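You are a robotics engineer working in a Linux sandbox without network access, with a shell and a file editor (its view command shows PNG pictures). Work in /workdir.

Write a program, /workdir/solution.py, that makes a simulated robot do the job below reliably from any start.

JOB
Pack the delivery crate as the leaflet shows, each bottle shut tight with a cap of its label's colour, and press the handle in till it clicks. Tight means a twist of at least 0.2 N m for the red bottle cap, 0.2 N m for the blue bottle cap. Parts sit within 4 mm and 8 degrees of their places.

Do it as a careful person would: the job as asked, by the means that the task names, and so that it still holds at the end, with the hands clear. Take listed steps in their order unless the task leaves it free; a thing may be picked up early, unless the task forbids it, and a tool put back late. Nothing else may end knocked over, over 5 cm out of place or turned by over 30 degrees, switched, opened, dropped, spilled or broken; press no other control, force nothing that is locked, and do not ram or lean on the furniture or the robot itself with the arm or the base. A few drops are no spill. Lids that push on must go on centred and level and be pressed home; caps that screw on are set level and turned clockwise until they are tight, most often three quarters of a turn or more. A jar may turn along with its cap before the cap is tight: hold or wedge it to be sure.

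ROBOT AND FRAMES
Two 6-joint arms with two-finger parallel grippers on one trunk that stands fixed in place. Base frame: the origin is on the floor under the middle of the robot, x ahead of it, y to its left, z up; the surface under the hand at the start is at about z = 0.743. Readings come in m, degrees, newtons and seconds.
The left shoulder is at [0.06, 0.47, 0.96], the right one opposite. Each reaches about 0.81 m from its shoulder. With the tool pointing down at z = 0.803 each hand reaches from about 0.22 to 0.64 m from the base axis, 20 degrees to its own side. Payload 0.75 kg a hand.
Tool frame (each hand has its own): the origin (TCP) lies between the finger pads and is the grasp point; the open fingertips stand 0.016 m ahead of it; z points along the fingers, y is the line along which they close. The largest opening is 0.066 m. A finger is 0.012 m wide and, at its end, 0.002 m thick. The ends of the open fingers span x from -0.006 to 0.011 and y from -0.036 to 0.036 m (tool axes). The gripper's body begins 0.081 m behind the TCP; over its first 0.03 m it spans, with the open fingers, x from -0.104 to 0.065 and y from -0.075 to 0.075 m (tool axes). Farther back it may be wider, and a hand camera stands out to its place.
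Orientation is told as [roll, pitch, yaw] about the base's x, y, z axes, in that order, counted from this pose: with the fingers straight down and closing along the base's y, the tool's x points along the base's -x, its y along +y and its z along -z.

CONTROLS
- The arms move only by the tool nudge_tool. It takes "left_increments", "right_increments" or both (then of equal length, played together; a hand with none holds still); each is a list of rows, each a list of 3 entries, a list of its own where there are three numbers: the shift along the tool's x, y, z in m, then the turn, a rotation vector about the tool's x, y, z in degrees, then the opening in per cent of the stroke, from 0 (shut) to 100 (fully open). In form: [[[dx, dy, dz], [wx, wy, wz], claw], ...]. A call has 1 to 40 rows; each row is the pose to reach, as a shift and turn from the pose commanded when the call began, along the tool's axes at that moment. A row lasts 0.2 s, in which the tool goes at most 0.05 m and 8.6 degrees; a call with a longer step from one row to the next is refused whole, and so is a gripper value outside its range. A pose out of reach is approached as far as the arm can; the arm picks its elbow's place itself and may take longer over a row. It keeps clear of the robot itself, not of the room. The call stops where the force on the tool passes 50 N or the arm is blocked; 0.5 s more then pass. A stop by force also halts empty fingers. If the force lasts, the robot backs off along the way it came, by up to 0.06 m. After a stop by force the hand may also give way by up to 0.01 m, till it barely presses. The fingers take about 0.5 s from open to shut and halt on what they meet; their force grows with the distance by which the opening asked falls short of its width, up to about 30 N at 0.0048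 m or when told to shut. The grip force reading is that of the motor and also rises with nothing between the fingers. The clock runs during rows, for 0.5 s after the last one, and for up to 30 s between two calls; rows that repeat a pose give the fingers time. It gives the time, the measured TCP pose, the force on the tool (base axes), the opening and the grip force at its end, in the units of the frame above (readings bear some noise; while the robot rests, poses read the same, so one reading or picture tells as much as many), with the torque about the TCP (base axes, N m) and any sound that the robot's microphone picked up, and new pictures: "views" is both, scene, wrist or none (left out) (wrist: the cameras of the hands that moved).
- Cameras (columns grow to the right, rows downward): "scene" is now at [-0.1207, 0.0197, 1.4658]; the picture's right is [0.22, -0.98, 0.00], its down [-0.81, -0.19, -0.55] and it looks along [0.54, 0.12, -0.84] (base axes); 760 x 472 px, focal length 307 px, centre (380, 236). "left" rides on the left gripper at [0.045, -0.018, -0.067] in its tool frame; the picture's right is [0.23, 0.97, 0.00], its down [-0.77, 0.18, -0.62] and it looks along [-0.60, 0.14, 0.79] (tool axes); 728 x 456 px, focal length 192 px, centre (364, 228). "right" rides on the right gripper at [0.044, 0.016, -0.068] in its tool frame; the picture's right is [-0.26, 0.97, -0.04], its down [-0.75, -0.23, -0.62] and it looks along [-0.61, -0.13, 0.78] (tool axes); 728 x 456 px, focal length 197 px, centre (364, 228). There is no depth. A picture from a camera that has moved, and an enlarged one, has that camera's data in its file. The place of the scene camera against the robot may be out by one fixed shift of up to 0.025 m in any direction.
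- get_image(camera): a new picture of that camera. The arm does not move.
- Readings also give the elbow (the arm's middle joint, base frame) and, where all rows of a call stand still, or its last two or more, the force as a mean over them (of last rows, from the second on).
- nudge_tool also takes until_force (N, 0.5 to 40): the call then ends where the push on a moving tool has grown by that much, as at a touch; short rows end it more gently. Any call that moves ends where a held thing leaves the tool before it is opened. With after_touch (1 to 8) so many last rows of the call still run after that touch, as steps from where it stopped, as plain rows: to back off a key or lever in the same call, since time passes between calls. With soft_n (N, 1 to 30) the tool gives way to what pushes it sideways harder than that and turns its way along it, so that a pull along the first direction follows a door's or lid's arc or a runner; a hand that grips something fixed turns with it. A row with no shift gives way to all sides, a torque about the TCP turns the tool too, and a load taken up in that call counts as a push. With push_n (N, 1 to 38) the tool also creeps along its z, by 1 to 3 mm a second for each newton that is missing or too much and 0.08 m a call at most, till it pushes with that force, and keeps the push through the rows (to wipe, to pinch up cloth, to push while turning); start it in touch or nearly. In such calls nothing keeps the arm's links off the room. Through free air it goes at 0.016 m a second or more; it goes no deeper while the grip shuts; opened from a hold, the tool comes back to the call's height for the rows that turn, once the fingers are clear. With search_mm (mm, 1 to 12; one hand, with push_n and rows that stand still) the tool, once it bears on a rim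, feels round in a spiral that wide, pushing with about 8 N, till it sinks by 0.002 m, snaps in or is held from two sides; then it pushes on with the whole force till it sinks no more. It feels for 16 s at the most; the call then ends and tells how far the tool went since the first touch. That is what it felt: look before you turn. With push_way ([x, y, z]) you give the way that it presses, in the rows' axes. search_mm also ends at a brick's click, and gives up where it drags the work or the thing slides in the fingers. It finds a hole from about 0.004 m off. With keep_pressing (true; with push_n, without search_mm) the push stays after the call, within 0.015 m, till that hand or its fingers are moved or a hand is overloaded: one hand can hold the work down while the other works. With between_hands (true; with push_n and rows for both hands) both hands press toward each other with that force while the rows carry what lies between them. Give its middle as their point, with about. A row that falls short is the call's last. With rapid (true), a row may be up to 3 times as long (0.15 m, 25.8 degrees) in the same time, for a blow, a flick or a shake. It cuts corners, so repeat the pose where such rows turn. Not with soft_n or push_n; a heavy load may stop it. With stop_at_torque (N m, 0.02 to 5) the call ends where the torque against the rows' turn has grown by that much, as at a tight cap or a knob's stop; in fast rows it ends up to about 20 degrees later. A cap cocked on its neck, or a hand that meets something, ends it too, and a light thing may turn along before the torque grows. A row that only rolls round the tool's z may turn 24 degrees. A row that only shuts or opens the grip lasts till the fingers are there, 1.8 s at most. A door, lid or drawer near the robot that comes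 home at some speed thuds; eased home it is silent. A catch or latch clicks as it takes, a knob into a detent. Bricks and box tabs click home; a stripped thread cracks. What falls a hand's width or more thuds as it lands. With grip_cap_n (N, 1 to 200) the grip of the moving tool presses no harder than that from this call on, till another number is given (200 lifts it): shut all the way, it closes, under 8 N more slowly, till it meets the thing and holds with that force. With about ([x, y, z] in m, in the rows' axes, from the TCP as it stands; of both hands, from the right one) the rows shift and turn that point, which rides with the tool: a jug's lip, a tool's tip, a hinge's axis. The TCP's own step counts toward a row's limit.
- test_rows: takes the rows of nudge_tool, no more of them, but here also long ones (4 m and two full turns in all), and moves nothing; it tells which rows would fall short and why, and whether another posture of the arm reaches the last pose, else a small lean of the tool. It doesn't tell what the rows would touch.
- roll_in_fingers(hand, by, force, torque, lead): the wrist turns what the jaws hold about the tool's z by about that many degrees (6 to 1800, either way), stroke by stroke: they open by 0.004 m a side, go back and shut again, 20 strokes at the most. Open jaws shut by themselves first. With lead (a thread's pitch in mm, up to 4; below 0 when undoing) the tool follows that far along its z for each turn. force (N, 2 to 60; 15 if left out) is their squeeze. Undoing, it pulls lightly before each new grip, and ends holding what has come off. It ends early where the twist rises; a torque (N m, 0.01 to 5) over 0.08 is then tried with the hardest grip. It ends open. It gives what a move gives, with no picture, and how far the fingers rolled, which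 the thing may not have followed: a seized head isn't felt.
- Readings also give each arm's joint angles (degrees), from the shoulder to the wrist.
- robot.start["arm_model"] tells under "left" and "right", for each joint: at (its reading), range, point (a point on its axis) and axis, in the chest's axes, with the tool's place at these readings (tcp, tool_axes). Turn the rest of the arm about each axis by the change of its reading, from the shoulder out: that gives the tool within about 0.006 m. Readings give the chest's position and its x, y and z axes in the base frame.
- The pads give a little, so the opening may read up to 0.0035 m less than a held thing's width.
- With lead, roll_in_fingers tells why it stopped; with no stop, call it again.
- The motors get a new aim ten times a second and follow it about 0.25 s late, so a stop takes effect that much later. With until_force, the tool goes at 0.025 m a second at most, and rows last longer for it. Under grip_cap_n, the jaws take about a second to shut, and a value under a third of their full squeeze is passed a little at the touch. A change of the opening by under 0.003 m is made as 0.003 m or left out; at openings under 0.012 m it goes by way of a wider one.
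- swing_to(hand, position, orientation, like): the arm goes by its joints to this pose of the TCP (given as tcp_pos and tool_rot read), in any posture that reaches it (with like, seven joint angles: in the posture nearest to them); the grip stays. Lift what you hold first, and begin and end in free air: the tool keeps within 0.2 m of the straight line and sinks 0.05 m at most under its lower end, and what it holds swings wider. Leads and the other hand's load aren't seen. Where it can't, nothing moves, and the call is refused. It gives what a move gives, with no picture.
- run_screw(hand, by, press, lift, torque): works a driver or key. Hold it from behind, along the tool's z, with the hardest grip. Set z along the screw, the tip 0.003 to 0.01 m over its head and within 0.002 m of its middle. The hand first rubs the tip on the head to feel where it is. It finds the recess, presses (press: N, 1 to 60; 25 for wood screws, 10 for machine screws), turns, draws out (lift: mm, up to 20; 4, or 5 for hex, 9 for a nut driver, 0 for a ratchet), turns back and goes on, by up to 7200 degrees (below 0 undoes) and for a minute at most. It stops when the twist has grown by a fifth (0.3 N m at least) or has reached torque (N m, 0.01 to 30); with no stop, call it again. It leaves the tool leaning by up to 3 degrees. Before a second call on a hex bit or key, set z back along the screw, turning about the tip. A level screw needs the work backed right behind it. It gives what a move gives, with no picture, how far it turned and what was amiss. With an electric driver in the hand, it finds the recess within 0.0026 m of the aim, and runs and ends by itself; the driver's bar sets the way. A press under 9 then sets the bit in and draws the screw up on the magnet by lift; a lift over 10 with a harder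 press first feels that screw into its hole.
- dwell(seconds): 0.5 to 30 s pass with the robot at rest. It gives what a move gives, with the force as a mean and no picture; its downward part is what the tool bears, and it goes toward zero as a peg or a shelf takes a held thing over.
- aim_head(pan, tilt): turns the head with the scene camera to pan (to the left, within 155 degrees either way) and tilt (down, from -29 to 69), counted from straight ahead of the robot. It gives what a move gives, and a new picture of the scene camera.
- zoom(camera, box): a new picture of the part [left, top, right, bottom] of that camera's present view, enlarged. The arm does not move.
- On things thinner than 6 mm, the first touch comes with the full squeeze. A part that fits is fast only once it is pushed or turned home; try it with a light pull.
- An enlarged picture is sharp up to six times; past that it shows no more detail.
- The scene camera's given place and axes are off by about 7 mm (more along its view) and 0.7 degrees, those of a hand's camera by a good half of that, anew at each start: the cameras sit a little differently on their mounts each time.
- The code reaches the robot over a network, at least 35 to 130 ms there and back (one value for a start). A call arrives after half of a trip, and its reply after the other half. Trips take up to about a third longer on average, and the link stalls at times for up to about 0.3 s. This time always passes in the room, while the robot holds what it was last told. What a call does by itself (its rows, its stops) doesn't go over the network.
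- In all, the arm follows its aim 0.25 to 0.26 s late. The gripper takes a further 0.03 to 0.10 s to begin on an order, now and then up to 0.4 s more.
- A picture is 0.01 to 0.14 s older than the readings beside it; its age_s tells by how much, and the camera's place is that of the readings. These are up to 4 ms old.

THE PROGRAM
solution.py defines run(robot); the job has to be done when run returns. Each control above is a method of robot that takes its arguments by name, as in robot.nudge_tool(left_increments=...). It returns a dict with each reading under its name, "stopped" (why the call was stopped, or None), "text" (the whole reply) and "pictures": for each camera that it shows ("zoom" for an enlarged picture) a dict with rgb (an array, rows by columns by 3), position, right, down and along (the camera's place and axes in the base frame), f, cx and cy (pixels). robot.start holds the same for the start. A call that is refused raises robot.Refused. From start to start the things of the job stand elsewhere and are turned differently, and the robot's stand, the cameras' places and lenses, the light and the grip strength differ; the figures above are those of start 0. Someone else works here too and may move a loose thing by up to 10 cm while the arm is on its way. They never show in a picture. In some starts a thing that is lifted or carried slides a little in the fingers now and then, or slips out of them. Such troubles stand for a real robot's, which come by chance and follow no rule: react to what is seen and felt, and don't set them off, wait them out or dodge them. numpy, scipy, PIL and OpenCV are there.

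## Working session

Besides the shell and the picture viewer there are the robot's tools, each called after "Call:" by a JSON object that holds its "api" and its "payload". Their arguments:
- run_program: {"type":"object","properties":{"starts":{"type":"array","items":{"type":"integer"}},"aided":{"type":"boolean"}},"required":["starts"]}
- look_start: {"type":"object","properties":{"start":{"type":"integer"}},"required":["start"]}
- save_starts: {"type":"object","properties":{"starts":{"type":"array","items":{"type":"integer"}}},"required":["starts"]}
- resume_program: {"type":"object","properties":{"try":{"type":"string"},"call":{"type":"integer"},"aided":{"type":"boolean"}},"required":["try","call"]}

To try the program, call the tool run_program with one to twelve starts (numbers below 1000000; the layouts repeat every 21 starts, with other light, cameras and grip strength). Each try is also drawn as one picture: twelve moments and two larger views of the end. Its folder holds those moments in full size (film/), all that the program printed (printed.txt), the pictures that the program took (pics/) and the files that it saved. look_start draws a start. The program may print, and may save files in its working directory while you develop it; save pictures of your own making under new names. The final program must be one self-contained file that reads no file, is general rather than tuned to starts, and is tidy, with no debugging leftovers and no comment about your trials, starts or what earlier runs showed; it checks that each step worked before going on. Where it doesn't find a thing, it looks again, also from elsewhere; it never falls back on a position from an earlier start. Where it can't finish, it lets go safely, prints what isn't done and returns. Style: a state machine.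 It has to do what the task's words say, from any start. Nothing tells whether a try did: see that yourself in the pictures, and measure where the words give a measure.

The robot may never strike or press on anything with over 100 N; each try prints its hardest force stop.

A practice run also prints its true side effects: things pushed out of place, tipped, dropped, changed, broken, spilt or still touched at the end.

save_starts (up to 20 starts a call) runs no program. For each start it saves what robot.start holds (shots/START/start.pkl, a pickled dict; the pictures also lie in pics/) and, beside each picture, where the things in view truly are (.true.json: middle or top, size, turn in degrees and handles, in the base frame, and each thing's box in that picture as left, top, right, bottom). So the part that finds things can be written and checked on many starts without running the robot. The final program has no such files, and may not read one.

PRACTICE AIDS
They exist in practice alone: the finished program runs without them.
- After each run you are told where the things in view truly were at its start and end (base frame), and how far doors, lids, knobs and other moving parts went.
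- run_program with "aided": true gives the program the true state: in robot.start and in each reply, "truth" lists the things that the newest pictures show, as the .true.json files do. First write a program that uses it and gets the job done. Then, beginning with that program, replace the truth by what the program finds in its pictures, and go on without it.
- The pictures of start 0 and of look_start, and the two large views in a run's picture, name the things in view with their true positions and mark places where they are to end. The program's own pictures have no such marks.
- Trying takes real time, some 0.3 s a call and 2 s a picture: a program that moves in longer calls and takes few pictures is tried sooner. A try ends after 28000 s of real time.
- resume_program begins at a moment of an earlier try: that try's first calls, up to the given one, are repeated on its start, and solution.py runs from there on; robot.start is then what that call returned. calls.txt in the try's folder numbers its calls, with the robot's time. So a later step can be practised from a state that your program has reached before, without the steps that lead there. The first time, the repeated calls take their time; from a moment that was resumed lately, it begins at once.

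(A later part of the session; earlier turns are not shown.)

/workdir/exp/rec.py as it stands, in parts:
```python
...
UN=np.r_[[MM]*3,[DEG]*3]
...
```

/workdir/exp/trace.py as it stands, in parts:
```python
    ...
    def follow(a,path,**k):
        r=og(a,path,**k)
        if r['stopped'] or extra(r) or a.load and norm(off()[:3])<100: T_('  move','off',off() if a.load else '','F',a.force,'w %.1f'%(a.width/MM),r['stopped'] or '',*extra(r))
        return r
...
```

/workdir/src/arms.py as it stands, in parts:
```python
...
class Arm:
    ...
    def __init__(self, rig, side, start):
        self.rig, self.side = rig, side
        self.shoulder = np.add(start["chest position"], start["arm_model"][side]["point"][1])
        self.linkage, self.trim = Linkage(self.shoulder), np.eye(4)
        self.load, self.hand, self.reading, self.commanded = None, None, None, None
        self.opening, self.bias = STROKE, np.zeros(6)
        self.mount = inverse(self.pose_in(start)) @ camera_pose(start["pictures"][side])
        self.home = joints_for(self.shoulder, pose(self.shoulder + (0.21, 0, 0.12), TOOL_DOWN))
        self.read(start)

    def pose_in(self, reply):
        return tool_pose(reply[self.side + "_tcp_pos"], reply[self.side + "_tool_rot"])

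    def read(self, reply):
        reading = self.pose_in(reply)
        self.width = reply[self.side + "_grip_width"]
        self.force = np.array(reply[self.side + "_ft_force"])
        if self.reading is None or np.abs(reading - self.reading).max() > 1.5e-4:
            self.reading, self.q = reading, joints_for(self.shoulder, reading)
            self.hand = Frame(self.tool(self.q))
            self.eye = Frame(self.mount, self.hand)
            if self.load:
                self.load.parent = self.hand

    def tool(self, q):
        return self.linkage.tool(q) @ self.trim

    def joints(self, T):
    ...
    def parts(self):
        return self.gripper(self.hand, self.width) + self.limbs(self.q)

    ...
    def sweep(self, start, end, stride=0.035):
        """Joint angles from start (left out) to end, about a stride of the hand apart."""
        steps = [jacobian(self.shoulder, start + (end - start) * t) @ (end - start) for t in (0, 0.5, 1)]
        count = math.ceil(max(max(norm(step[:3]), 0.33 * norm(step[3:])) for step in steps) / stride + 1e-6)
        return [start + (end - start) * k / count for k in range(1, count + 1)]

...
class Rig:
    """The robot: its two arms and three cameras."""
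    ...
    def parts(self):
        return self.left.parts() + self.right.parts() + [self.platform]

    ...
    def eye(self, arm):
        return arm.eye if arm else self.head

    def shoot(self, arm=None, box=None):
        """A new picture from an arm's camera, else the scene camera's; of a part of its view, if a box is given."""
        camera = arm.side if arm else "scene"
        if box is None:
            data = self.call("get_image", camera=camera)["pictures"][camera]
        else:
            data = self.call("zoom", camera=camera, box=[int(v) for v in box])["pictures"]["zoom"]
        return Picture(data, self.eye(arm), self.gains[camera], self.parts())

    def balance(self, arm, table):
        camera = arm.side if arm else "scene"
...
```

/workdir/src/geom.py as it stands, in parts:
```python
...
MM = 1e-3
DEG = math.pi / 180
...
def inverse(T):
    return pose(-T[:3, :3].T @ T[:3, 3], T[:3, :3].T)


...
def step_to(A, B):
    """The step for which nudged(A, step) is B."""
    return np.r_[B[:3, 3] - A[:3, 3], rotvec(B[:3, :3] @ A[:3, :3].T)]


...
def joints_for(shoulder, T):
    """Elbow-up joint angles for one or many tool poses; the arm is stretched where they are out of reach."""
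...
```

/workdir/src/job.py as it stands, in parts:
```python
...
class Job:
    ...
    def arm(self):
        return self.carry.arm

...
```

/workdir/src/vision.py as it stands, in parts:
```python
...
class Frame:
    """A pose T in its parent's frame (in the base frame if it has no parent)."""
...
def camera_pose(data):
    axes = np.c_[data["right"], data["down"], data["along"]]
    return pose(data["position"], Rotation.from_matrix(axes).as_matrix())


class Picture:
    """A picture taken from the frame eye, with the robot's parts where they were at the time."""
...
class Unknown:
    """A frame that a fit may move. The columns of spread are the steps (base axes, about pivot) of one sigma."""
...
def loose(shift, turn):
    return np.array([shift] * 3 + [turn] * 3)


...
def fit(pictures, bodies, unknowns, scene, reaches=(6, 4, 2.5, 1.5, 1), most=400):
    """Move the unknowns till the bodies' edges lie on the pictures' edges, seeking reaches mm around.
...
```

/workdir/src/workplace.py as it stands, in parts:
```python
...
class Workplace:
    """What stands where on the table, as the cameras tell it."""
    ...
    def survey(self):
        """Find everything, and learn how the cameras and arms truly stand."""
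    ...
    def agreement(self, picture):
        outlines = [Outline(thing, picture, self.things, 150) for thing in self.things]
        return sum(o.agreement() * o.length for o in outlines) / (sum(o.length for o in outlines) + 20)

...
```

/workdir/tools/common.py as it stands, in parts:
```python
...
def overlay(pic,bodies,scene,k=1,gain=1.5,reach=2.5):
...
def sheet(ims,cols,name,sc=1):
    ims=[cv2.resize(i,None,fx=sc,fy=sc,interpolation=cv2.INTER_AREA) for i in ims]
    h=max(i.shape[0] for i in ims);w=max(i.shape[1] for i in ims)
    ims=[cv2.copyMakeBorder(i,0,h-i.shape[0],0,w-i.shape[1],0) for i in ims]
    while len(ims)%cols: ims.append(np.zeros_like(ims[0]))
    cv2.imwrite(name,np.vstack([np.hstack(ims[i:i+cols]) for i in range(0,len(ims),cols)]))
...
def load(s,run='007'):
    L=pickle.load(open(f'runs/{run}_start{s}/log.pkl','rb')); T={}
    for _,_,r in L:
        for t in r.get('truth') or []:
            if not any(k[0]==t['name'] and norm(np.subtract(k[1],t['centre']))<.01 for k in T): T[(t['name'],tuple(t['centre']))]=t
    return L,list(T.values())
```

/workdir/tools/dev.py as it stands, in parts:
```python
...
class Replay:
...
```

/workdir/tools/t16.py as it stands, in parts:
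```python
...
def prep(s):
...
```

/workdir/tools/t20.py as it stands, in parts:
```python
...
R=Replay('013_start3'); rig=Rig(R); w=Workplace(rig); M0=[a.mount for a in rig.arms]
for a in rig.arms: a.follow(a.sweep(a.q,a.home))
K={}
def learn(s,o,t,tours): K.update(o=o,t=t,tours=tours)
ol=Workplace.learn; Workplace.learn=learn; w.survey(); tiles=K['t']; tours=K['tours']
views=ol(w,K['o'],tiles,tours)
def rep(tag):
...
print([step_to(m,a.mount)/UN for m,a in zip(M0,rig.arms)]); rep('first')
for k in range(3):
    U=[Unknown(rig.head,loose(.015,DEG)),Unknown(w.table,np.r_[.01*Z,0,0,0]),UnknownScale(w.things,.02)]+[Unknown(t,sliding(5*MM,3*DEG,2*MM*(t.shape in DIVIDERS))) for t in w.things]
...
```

```bash
cd /workdir && python3 - <<'E'
s=open('/workdir/src/arms.py').read()
s=s.replace('''        self.mount = inverse(self.pose_in(start)) @ camera_pose(start["pictures"][side])
''','''        self.mount = self.told_mount = inverse(self.pose_in(start)) @ camera_pose(start["pictures"][side])
''').replace('''        reading = self.pose_in(reply)
        self.width = reply[self.side + "_grip_width"]
        self.force = np.array(reply[self.side + "_ft_force"])
        if self.reading is None or np.abs(reading - self.reading).max() > 1.5e-4:
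            self.reading, self.q = reading, joints_for(self.shoulder, reading)
            self.hand = Frame(self.tool(self.q))
            self.eye = Frame(self.mount, self.hand)
            if self.load:
                self.load.parent = self.hand
''','''        self.width = reply[self.side + "_grip_width"]
        self.force = np.array(reply[self.side + "_ft_force"])
        self.note_pose(self.pose_in(reply))

    def note_pose(self, reading):
        """New frames for the hand and its camera; earlier pictures keep the old ones."""
        self.q = joints_for(self.shoulder, reading)
        self.hand = Frame(self.tool(self.q))
        self.eye = Frame(self.mount, self.hand)
        if self.load:
            self.load.parent = self.hand
''').replace('self.load, self.hand, self.reading, self.commanded = None, None, None, None','self.load = self.commanded = None').replace('''["pictures"]["zoom"]
''','''["pictures"]["zoom"]
        if arm:
            arm.note_pose(camera_pose(data) @ inverse(arm.told_mount))
''')
open('/workdir/src/arms.py','w').write(s)
s=open('/workdir/tools/t20.py').read()
s=s.replace('for k in range(3):','for k in range(1):')
s+='''ims=[]
for a in rig.arms:
    p=Picture({**rig.lenses[a.side],'rgb':np.mean([v.rgb/v.level for v,q in tours[a]],0)*130},a.eye,1,[]); ims.append(overlay(p,a.parts()[:2],a.parts()[:2],2,2)[300:900,200:1256])
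sheet(ims,2,'tmp/d6.png',.9)
'''
open('/workdir/tools/t20.py','w').write(s)
E
export OMP_NUM_THREADS=1 OPENBLAS_NUM_THREADS=1; python3 tools/t20.py | sed 's/  */ /g'
```

```text
[array([-5.1, -1.9, -0.6, -0.1, -0.1, 0.1]), array([-2.5, -0.5, 7. , -0.1, -0.1, 0.2])]
first table 744.4 scale 0.9920 ag [77. 80. 83. 81. 72. 85. 67. 63. 67. 84. 81. 78.]
 [-0.1 0.5 -0.7 -0.3 -0.2 -0.6 4.1 -1.2 -2.3 -1.7 -0. -5.6 0.2 -0.1 -0. ]
 [ 0.2 1.3 -1.4 -2.9 0.2 -1.6 -3.8 1.1 2.2 -0.2 -0.5 -4.2 -0.2 0.1 -0. ]
0 table 744.9 scale 0.9945 ag [76. 79. 83. 80. 72. 85. 70. 66. 65. 86. 81. 78.]
 [-0.1 0.2 -0.6 -0.4 -0.1 -0.6 4.4 -1.4 -3. -1.7 -0.1 -5.5 0.3 -0. -0. ]
 [ 0.3 1.4 -1.5 -3. 0.2 -1.5 -4.3 0.7 3. 0.3 -0.5 -5. -0.2 -0.1 -0. ]
[0.2 0. 0.1 0. 0.1 0.3 1.7 1.3 1.1 0.1 0.1 0.3 0. 0. 0.3] 1.1876444761925422 0.05858250780303888
[ 0.8 -0.4 0.1 0.1 0.3 0.4] 0.81
[ 0.6 -0.2 -0.6 0. 0.2 0.1] 0.79
[ 0.1 0.1 0.3 -0.1 0. -0. ] 0.84
[ 1.7 -0.6 0. 0.2 0.3 -0.4] 0.83
[-0.2 -0.8 0.2 0.3 0.1 -0.4] 0.82
[ 0.9 0.3 0.1 -0.1 0.3 0.1] 0.87
[-3.6 1.2 -4.3 -0. -0.3 -0.4] 0.84
[-5.8 1.7 -1.1 0.1 -0.5 -0.3] 0.7
[-1.9 -2.5 0.6 0.4 -0.4 -0.3] 0.69
[ 1.1 -0.4 -0.1 -0. 0.1 0.1] 0.86
[-0. -2.4 -0.6 0.4 -0. 0.2] 0.81
[-0.6 -0.7 -4. 0.5 -0. -0.2] 0.87
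```

View /workdir/tmp/d6.png

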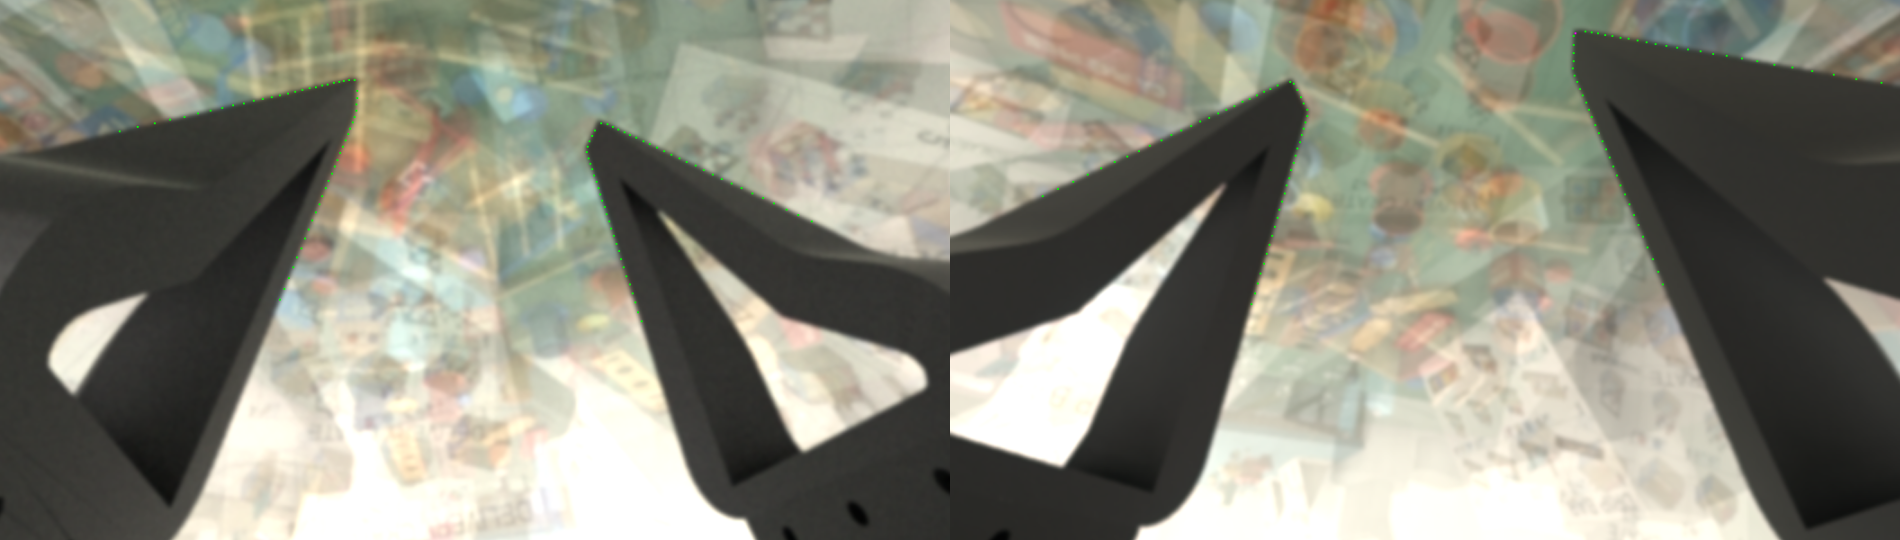

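```bash
cd /workdir && cat > tools/t22.py <<'E'
from t16 import *
un=np.r_[[DEG]*6,[MM]*6,[DEG]*3]; np.set_printoptions(precision=1)
def go(s):
    R=Replay('013_start%d'%s); rig=Rig(R); w=Workplace(rig)
    for a in rig.arms: a.follow(a.sweep(a.q,a.home))
    K={}
    ol=Workplace.learn; Workplace.learn=lambda s,o,t,tours:K.update(o=o,t=t,tours=tours); w.survey(); Workplace.learn=ol
    w2,B,W,tiles,tours=prep(s); w2.learn(W,tiles,tours); out=[]
    for a,b in zip(rig.arms,w2.rig.arms):
        out.append(b.linkage.errors/un)
        for v,q in K['tours'][a]:
            h=v.eye.parent; T=h.T=b.linkage.tool(q); v.eye.T=b.mount; a0=w2.agreement(v)
            fit([v],w2.things,[Unknown(h,loose(.01,DEG))],w2.things,(6,4,2,1,1)); out.append('%s %s %.2f %.2f'%((q/DEG).round(),step_to(T,h.T)/UN,a0,w2.agreement(v)))
    return out
for o in Pool(2).map(go,[3,12]): print(*o,sep='\n')
E
export OMP_NUM_THREADS=1 OPENBLAS_NUM_THREADS=1; python3 tools/t22.py | sed 's/  */ /g'
```

```text
[-0.4 -0. -0.2 -0.4 -0.1 -0.8 9.4 -0.3 -0.5 0.1 0.1 -0.4 0.1 -0. -0. ]
[-12. -21. 119. 0. 82. 23.] [ 0.3 0.2 0.5 -0. 0.4 0.6] 0.70 0.81
[-13. 7. 94. -0. 80. 91.] [-0.8 1.3 -1.4 0. 0.3 0.3] 0.56 0.78
[-40. 32. 54. -0. 94. 100.] [-0.3 0.6 -0.5 0. 0.1 0.2] 0.79 0.85
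[-55. 16. 83. 11. 48. -20.] [ 1.1 0.3 -0.3 0.2 0.2 -0.2] 0.71 0.81
[ -61. 22. 70. -0. 87. -115.] [ 0.8 -0.4 -0.5 0.1 -0.2 -0.2] 0.63 0.80
[-58. -17. 120. 9. 69. -51.] [ 0. -0.8 0.5 -0.2 0.1 0.3] 0.66 0.87
[ 0.5 0.3 -0.4 -2.9 -0.1 -1.5 -0.7 0.2 0.5 0.7 -0.4 0.5 -0.1 0. -0. ]
[ 12. -21. 119. -0. 82. -23.] [-0.7 -0.7 0.9 -0.1 -0. -0.5] 0.59 0.83
[ 13. 7. 93. -0. 80. -92.] [-1.4 -0.2 1.3 -0.1 -0. -0.3] 0.70 0.72
[ 40. 32. 55. -0. 93. -100.] [ 0.7 -2.5 0.7 0. -0.1 -0.3] 0.46 0.70
[ 55. 16. 83. -11. 47. 20.] [ 1.6 -0.3 -0.6 -0.4 0.1 0.1] 0.43 0.86
[ 61. 22. 70. -0. 87. 115.] [ 1.5 -0.4 0.2 0. -0.1 0.2] 0.65 0.79
[ 58. -17. 120. -10. 69. 51.] [-0.2 1.3 0.4 0.2 -0. -0.3] 0.44 0.88
[ 0.6 0. -0.4 -1.4 1.5 -1.3 -3.2 1.9 -0.8 0.5 0.2 -0.1 0.1 0.1 -0. ]
[-12. -21. 119. 0. 82. 23.] [ 0.4 1.3 1.4 -0.1 0.1 -0. ] 0.76 0.80
[-13. 7. 93. -0. 80. 92.] [-0.1 0.3 -0.1 -0.1 -0.1 -0. ] 0.72 0.72
[-41. 32. 55. -0. 93. 99.] [ 0.2 0.4 -0.5 -0.3 0. -0.1] 0.76 0.78
[-55. 16. 83. 11. 48. -20.] [ 0.1 -0.9 0.9 0.1 0. 0. ] 0.88 0.88
[ -61. 23. 70. 0. 87. -115.] [ 0.4 0.5 0.7 -0.1 0.2 0. ] 0.82 0.82
[-58. -17. 120. 10. 69. -51.] [ 0.3 0.5 0.8 -0. 0.1 -0.1] 0.78 0.77
[-0.4 0.1 -0.1 2.4 0.1 -1.5 -2.8 -1.8 0.8 0.9 0.1 0.1 -0.2 -0.1 -0. ]
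[ 12. -21. 119. -0. 82. -23.] [ 0.3 -1. 0.7 0.1 0.2 0. ] 0.71 0.72
[ 13. 7. 93. 0. 80. -91.] [-1.1 0.3 1.3 -0.2 -0.3 0.1] 0.81 0.81
[ 41. 33. 54. 0. 94. -99.] [-0.7 0.3 0.2 -0. -0.2 -0. ] 0.87 0.88
[ 55. 16. 83. -12. 47. 20.] [ 0.6 -0.2 0.6 -0.2 0.1 0.1] 0.81 0.83
[ 61. 22. 70. -0. 87. 116.] [-0.7 -1. 0.2 0.3 0. 0.1] 0.92 0.89
[ 58. -17. 120. -9. 69. 51.] [ 0.3 0.1 0.4 -0. 0.2 0.1] 0.78 0.77
```

```bash
cd /workdir && ls && wc -l src/*.py
```

```text
__pycache__
build.sh
exp
pics
runs
shots
solution.py
src
start0
tmp
tools
  184 src/arms.py
  153 src/geom.py
  154 src/job.py
  146 src/models.py
  154 src/planner.py
  499 src/vision.py
  195 src/workplace.py
 1485 total
```

```bash
cd /workdir && cat src/geom.py src/models.py
```

```text
import itertools
import math
from dataclasses import dataclass, field

import cv2
import numpy as np
from scipy import ndimage
from scipy.spatial import ConvexHull
from scipy.spatial.transform import Rotation

# ---------------------------------------------------------------- geometry

MM = 1e-3
DEG = math.pi / 180
X, Y, Z = np.eye(3)


def unit(v):
    v = np.asarray(v, float)
    return v / np.maximum(np.linalg.norm(v, axis=-1, keepdims=True), 1e-12)


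def norm(v):
    return float(np.linalg.norm(v))


def wrap(angle, period=2 * math.pi):
    return (angle + period / 2) % period - period / 2


def rot(vector):
    return cv2.Rodrigues(np.asarray(vector, float))[0]


def rotvec(matrix):
    return Rotation.from_matrix(matrix).as_rotvec()


def pose(position=(0, 0, 0), rotation=None):
    T = np.eye(4)
    T[:3, 3] = position
    if rotation is not None:
        T[:3, :3] = rotation
    return T


def upright(x, y, z, yaw):
    return pose((x, y, z), rot(Z * yaw))


def yaw_of(T):
    return math.atan2(T[1, 0], T[0, 0])


def lean_of(T):
    return math.acos(min(1.0, max(-1.0, T[2, 2])))


def inverse(T):
    return pose(-T[:3, :3].T @ T[:3, 3], T[:3, :3].T)


def apply(T, points):
    return np.asarray(points, float) @ T[:3, :3].T + T[:3, 3]


def shifted(T, shift):
    return pose(T[:3, 3] + shift, T[:3, :3])


def nudged(T, step):
    """T shifted by step[:3] and turned about its own origin by step[3:], in the outer axes."""
    return pose(T[:3, 3] + step[:3], rot(step[3:]) @ T[:3, :3])


def step_to(A, B):
    """The step for which nudged(A, step) is B."""
    return np.r_[B[:3, 3] - A[:3, 3], rotvec(B[:3, :3] @ A[:3, :3].T)]


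# ---------------------------------------------------------------- kinematics

TOOL_DOWN = np.diag([-1.0, 1.0, -1.0])
UPPER_ARM, FOREARM, HAND = 0.30594, 0.300, 0.1997
ELBOW_OFFSET = 11.31 * DEG
JOINT_LOW = np.array([-110, -60, 25, -130, 12, -168]) * DEG
JOINT_HIGH = np.array([110, 68, 170, 130, 122, 168]) * DEG


def tool_pose(position, angles):
    return pose(position, Rotation.from_euler("xyz", angles, degrees=True).as_matrix() @ TOOL_DOWN)


def tool_angles(T):
    return Rotation.from_matrix(T[:3, :3] @ TOOL_DOWN).as_euler("xyz", degrees=True)


def tool_axes(heading, tilt=0.0):
    """Fingers closing level, pointing down but for a tilt toward the heading."""
    return rot(Z * heading) @ rot(-Y * tilt) @ TOOL_DOWN


def forward(shoulder, q):
    """Tool pose, joint axes and points on them, for joint angles counted as on the right arm."""
    R = rot(Z * q[0])
    side = R[:, 1]
    elbow = shoulder + R @ rot(Y * (q[1] + ELBOW_OFFSET))[:, 2] * UPPER_ARM
    R = R @ rot(Y * (q[1] + q[2]))
    along = R[:, 2]
    wrist = elbow + along * FOREARM
    R = R @ rot(Z * q[3]) @ rot(Y * q[4])
    axes = np.array([Z, side, side, along, R[:, 1], R[:, 2]])
    points = np.array([shoulder, shoulder, elbow, wrist, wrist, wrist])
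    return pose(wrist + R[:, 2] * HAND, R @ rot(Z * q[5])), axes, points


def jacobian(shoulder, q):
    T, axes, points = forward(shoulder, q)
    return np.vstack([np.cross(axes, T[:3, 3] - points).T, axes.T])


def joints_for(shoulder, T):
    """Elbow-up joint angles for one or many tool poses; the arm is stretched where they are out of reach."""
    x, y, z = np.moveaxis(T[..., :3, 3] - T[..., :3, 2] * HAND - shoulder, -1, 0)
    bend = np.arccos(np.clip((x * x + y * y + z * z - UPPER_ARM ** 2 - FOREARM ** 2) / (2 * UPPER_ARM * FOREARM), -1, 1))
    heading = np.arctan2(y, x)
    slope = np.arctan2(np.hypot(x, y), z) + np.arctan2(UPPER_ARM * np.sin(bend), FOREARM + UPPER_ARM * np.cos(bend))

    def turned(u, v, angle):
        cos, sin = np.cos(angle)[..., None], np.sin(angle)[..., None]
        return cos * u + sin * v, cos * v - sin * u

    ahead, side = turned(T[..., 0, :3], T[..., 1, :3], heading)
    along, across = turned(T[..., 2, :3], ahead, slope)
    return np.stack([heading, slope - bend - ELBOW_OFFSET, bend + ELBOW_OFFSET, np.arctan2(side[..., 2], across[..., 2]),
                     np.arccos(np.clip(along[..., 2], -1, 1)), np.arctan2(along[..., 1], -along[..., 0])], axis=-1)


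class Linkage:
    """An arm's true geometry: errors of the joints' zeros, of the shoulder's place and of the tool's."""

    SPREAD = np.r_[np.array([0.8, 0.4, 0.4, 2.2, 2, 2.2]) * DEG, np.array([7, 2.5, 1.5, 0.7, 0.7, 1]) * MM, [0.3 * DEG] * 3]

    def __init__(self, shoulder):
        self.shoulder, self.errors = np.asarray(shoulder, float), np.zeros(len(self.SPREAD))

    def tool(self, q, errors=None):
        e = self.errors if errors is None else errors
        return forward(self.shoulder + e[6:9], q + e[:6])[0] @ pose(e[9:12], rot(e[12:]))

    def joints(self, T):
        e = self.errors
        return joints_for(self.shoulder + e[6:9], T @ inverse(pose(e[9:12], rot(e[12:])))) - e[:6]


# ---------------------------------------------------------------- shapes

GREEN, WOOD, RED, BLUE, CYAN, BROWN, GREY, YELLOW, BLACK, OPAQUE, CLEAR = range(11)


class Solid:
    """A convex piece of one colour, given by its corners in mm.

    OPAQUE pieces only hide what is behind them, CLEAR ones only take up room."""

    def __init__(self, corners, colour, traced=True):
        self.corners = np.asarray(corners, float) * MM
        self.colour = colour
        self.traced = traced and colour < OPAQUE
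        self.middle = (self.corners.min(0) + self.corners.max(0)) / 2
        self.radius = np.linalg.norm(self.corners - self.middle, axis=1).max()
        hull = ConvexHull(self.corners)
        planes, face = np.unique(np.round(hull.equations, 6) + 0.0, axis=0, return_inverse=True)
        self.normals, self.offsets = planes[:, :3], -planes[:, 3]
        self.edges = []
        for i, (triangle, others) in enumerate(zip(hull.simplices, hull.neighbors)):
            for k, j in enumerate(others):
                sides = self.normals[face[i]], self.normals[face[j]]
                if j > i and sides[0] @ sides[1] < 0.99999:
                    self.edges.append((*self.corners[np.delete(triangle, k)], *sides))

    def edge_points(self, spacing):
        """Rows of point, direction of its edge and the normals of the two faces there."""
        rows = []
        for a, b, n1, n2 in self.edges:
            count = max(1, round(norm(b - a) / spacing))
            rows += [(a + (b - a) * (k + 0.5) / count, unit(b - a), n1, n2) for k in range(count)]
        return np.array(rows)


class Shape:
    """A rigid set of solids with its origin in the middle of its foot."""

    def __init__(self, name, solids, symmetry=1, colour=WOOD, mass=0.03):
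        self.name, self.solids, self.symmetry, self.colour, self.mass = name, solids, symmetry, colour, mass
        self.corners = np.vstack([s.corners for s in solids])
        self.low, self.high = self.corners.min(0), self.corners.max(0)
        self.middle, self.radius = (self.low + self.high) / 2, norm(self.high - self.low) / 2
        self.normals, self.offsets = np.vstack([s.normals for s in solids]), np.hstack([s.offsets for s in solids])
        self.core = np.array([s.middle for s in solids])
        self.first_faces = np.cumsum([0] + [len(s.offsets) for s in solids[:-1]])
        traced = [(s.edge_points(2 * MM), s.colour) for s in solids if s.traced]
        self.trace = np.vstack([np.zeros((0, 4, 3))] + [rows for rows, _ in traced])
        self.trace_colour = np.array([colour for rows, colour in traced for _ in rows], int)
        skin = np.vstack([self.corners] + [s.edge_points(5 * MM)[:, 0] for s in solids])
        self.skin = skin[np.unique(np.round(skin / (4 * MM)), axis=0, return_index=True)[1]]


def span(extent):
    return (-extent / 2, extent / 2) if np.isscalar(extent) else extent


def box(x, y, z):
    return list(itertools.product(span(x), span(y), span(z)))


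def plate(x, y, z):
    return list(itertools.product(span(x), span(y), [z]))


def ring(diameter, z, sides=40):
    return [(diameter / 2 * math.cos(a), diameter / 2 * math.sin(a), z)
            for a in np.arange(sides) * 2 * math.pi / sides]


def rounded_square(side, radius, z):
    core = side / 2 - radius
    return [(i * (core + radius * math.cos(a)), j * (core + radius * math.sin(a)), z)
            for i in (-1, 1) for j in (-1, 1) for a in np.linspace(0, math.pi / 2, 6)]


FLOOR, RIM = 10, 64.2


def crate_shape():
    wall = (FLOOR, RIM)
    solids = [Solid(box(173.8, 139.8, (0, FLOOR)), WOOD)]
    for s, colour in ((-1, RED), (1, BLUE)):
        solids += [Solid(box(159.6, (62.3 * s, 69.9 * s), wall), WOOD),
                   Solid(box(27.2, (58.5 * s, 62.3 * s), wall), WOOD),
                   Solid(box((79.8 * s, 86.9 * s), 139.8, wall), colour),
                   Solid(box((97 * s, 101 * s), 29, (24, 57)), OPAQUE)]
        for t in (-1, 1):
            solids += [Solid(box((75.8 * s, 79.8 * s), (3.4 * t, 62.3 * t), wall), colour),
                       Solid(box((20.3 * t, 75.8 * t), (58.5 * s, 62.3 * s), wall), WOOD),
                       Solid(box((86.9 * s, 97 * s), (10.6 * t, 14.5 * t), (24, 57)), OPAQUE)]
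    return Shape("crate", solids)


def bottle_shape(name, label, drink):
    def body(side, *heights):
        return [corner for z in heights for corner in rounded_square(side, 8.3, z)]

    return Shape(name, [Solid(body(51, 3.5, 55), drink), Solid(body(53.7, 55, 92.1), label),
                        Solid(body(52, 92.1) + ring(47, 107, 16) + ring(36, 115, 16), drink, traced=False),
                        Solid(body(53.7, 0, 55), CLEAR),
                        Solid(ring(30, 115, 16) + ring(30, 137.7, 16), CLEAR)], symmetry=4, colour=label)


def cap_shape(name, colour):
    return Shape(name, [Solid(ring(35.4, 0) + ring(35.4, 16.1), colour)], symmetry=0, colour=colour)


def handle_shape():
    bar = [(x, y, 161.3 + z) for x in (-87.6, 87.6) for y, z, _ in ring(19.7, 0, 24)]
    legs = [Solid(box((87.6 * s, 96.1 * s), 19.6, (0.6, 174)), WOOD) for s in (-1, 1)]
    return Shape("handle", legs + [Solid(bar, BROWN)], symmetry=2)


def finger_shape(s):
    """The finger on the side s of the tool's y, with the jaws shut."""
    tip = plate((-1.8, 8.0), (0.1 * s, 1.7 * s), 16)
    waist = plate((-17.7, 16.9), (4.5 * s, 21.6 * s), -28.6)
    root = plate((-27.6, 34.4), (5 * s, 30 * s), -52)
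    return Shape("finger", [Solid(tip + waist, BLACK), Solid(waist + root, OPAQUE),
                            Solid(root + plate((-30, 29), (6 * s, 30 * s), -84), OPAQUE)])


CRATE = crate_shape()
LONG_DIVIDER = Shape("long divider", [Solid(box(157.6, 6, (0, 23.7)), WOOD), Solid(box(27.1, 6, (23.7, 48)), WOOD)]
                     + [Solid(box((20.4 * s, 78.8 * s), 6, (23.7, 48)), WOOD) for s in (-1, 1)], symmetry=2)
SHORT_DIVIDER = Shape("short divider", [Solid(box(123.6, 6, (24.1, 48)), WOOD)]
                      + [Solid(box((3.4 * s, 61.8 * s), 6, (0, 24.1)), WOOD) for s in (-1, 1)], symmetry=2)
DIVIDERS = LONG_DIVIDER, SHORT_DIVIDER
STAND = Shape("stand", [Solid(box(80, 103.6, (0, 5.5)), WOOD)]
              + [Solid(box(80, (y + 3.8 * s, y + 11.6 * s), (5.5, 18.8)), WOOD) for y in (-40, 0, 40) for s in (-1, 1)],
              symmetry=2)
ICE_PACK = Shape("ice pack", [Solid(box(53.6, 25.6, (0, 85.7)) + plate(47.8, 20, 89.3), CYAN),
                              Solid(ring(12, 89.3, 12) + ring(12, 96, 12), OPAQUE)], symmetry=2, colour=CYAN)
BOTTLE = {RED: bottle_shape("red bottle", RED, BLACK), BLUE: bottle_shape("blue bottle", BLUE, WOOD)}
CAP = {RED: cap_shape("red cap", RED), BLUE: cap_shape("blue cap", BLUE)}
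HANDLE = handle_shape()
FINGERS = {s: finger_shape(s) for s in (-1, 1)}
PALM = Shape("palm", [Solid(box((-32, 36), 156, (-118, -80)), OPAQUE),
                      Solid(box((-108, -30), 50, (-152, -94)), OPAQUE),
                      Solid(box((-34, 24), 60, (-225, -118)), OPAQUE)])
LENS_HOUSING = Shape("camera", [Solid(box(22, 22, (-24, -1)), OPAQUE)])
LIMB = Shape("limb", [Solid(box(64, 80, (-20, 320)), OPAQUE)])
PLATFORM = Shape("platform", [Solid(box((-300, 170), 1160, (800, 840)), OPAQUE)])
```

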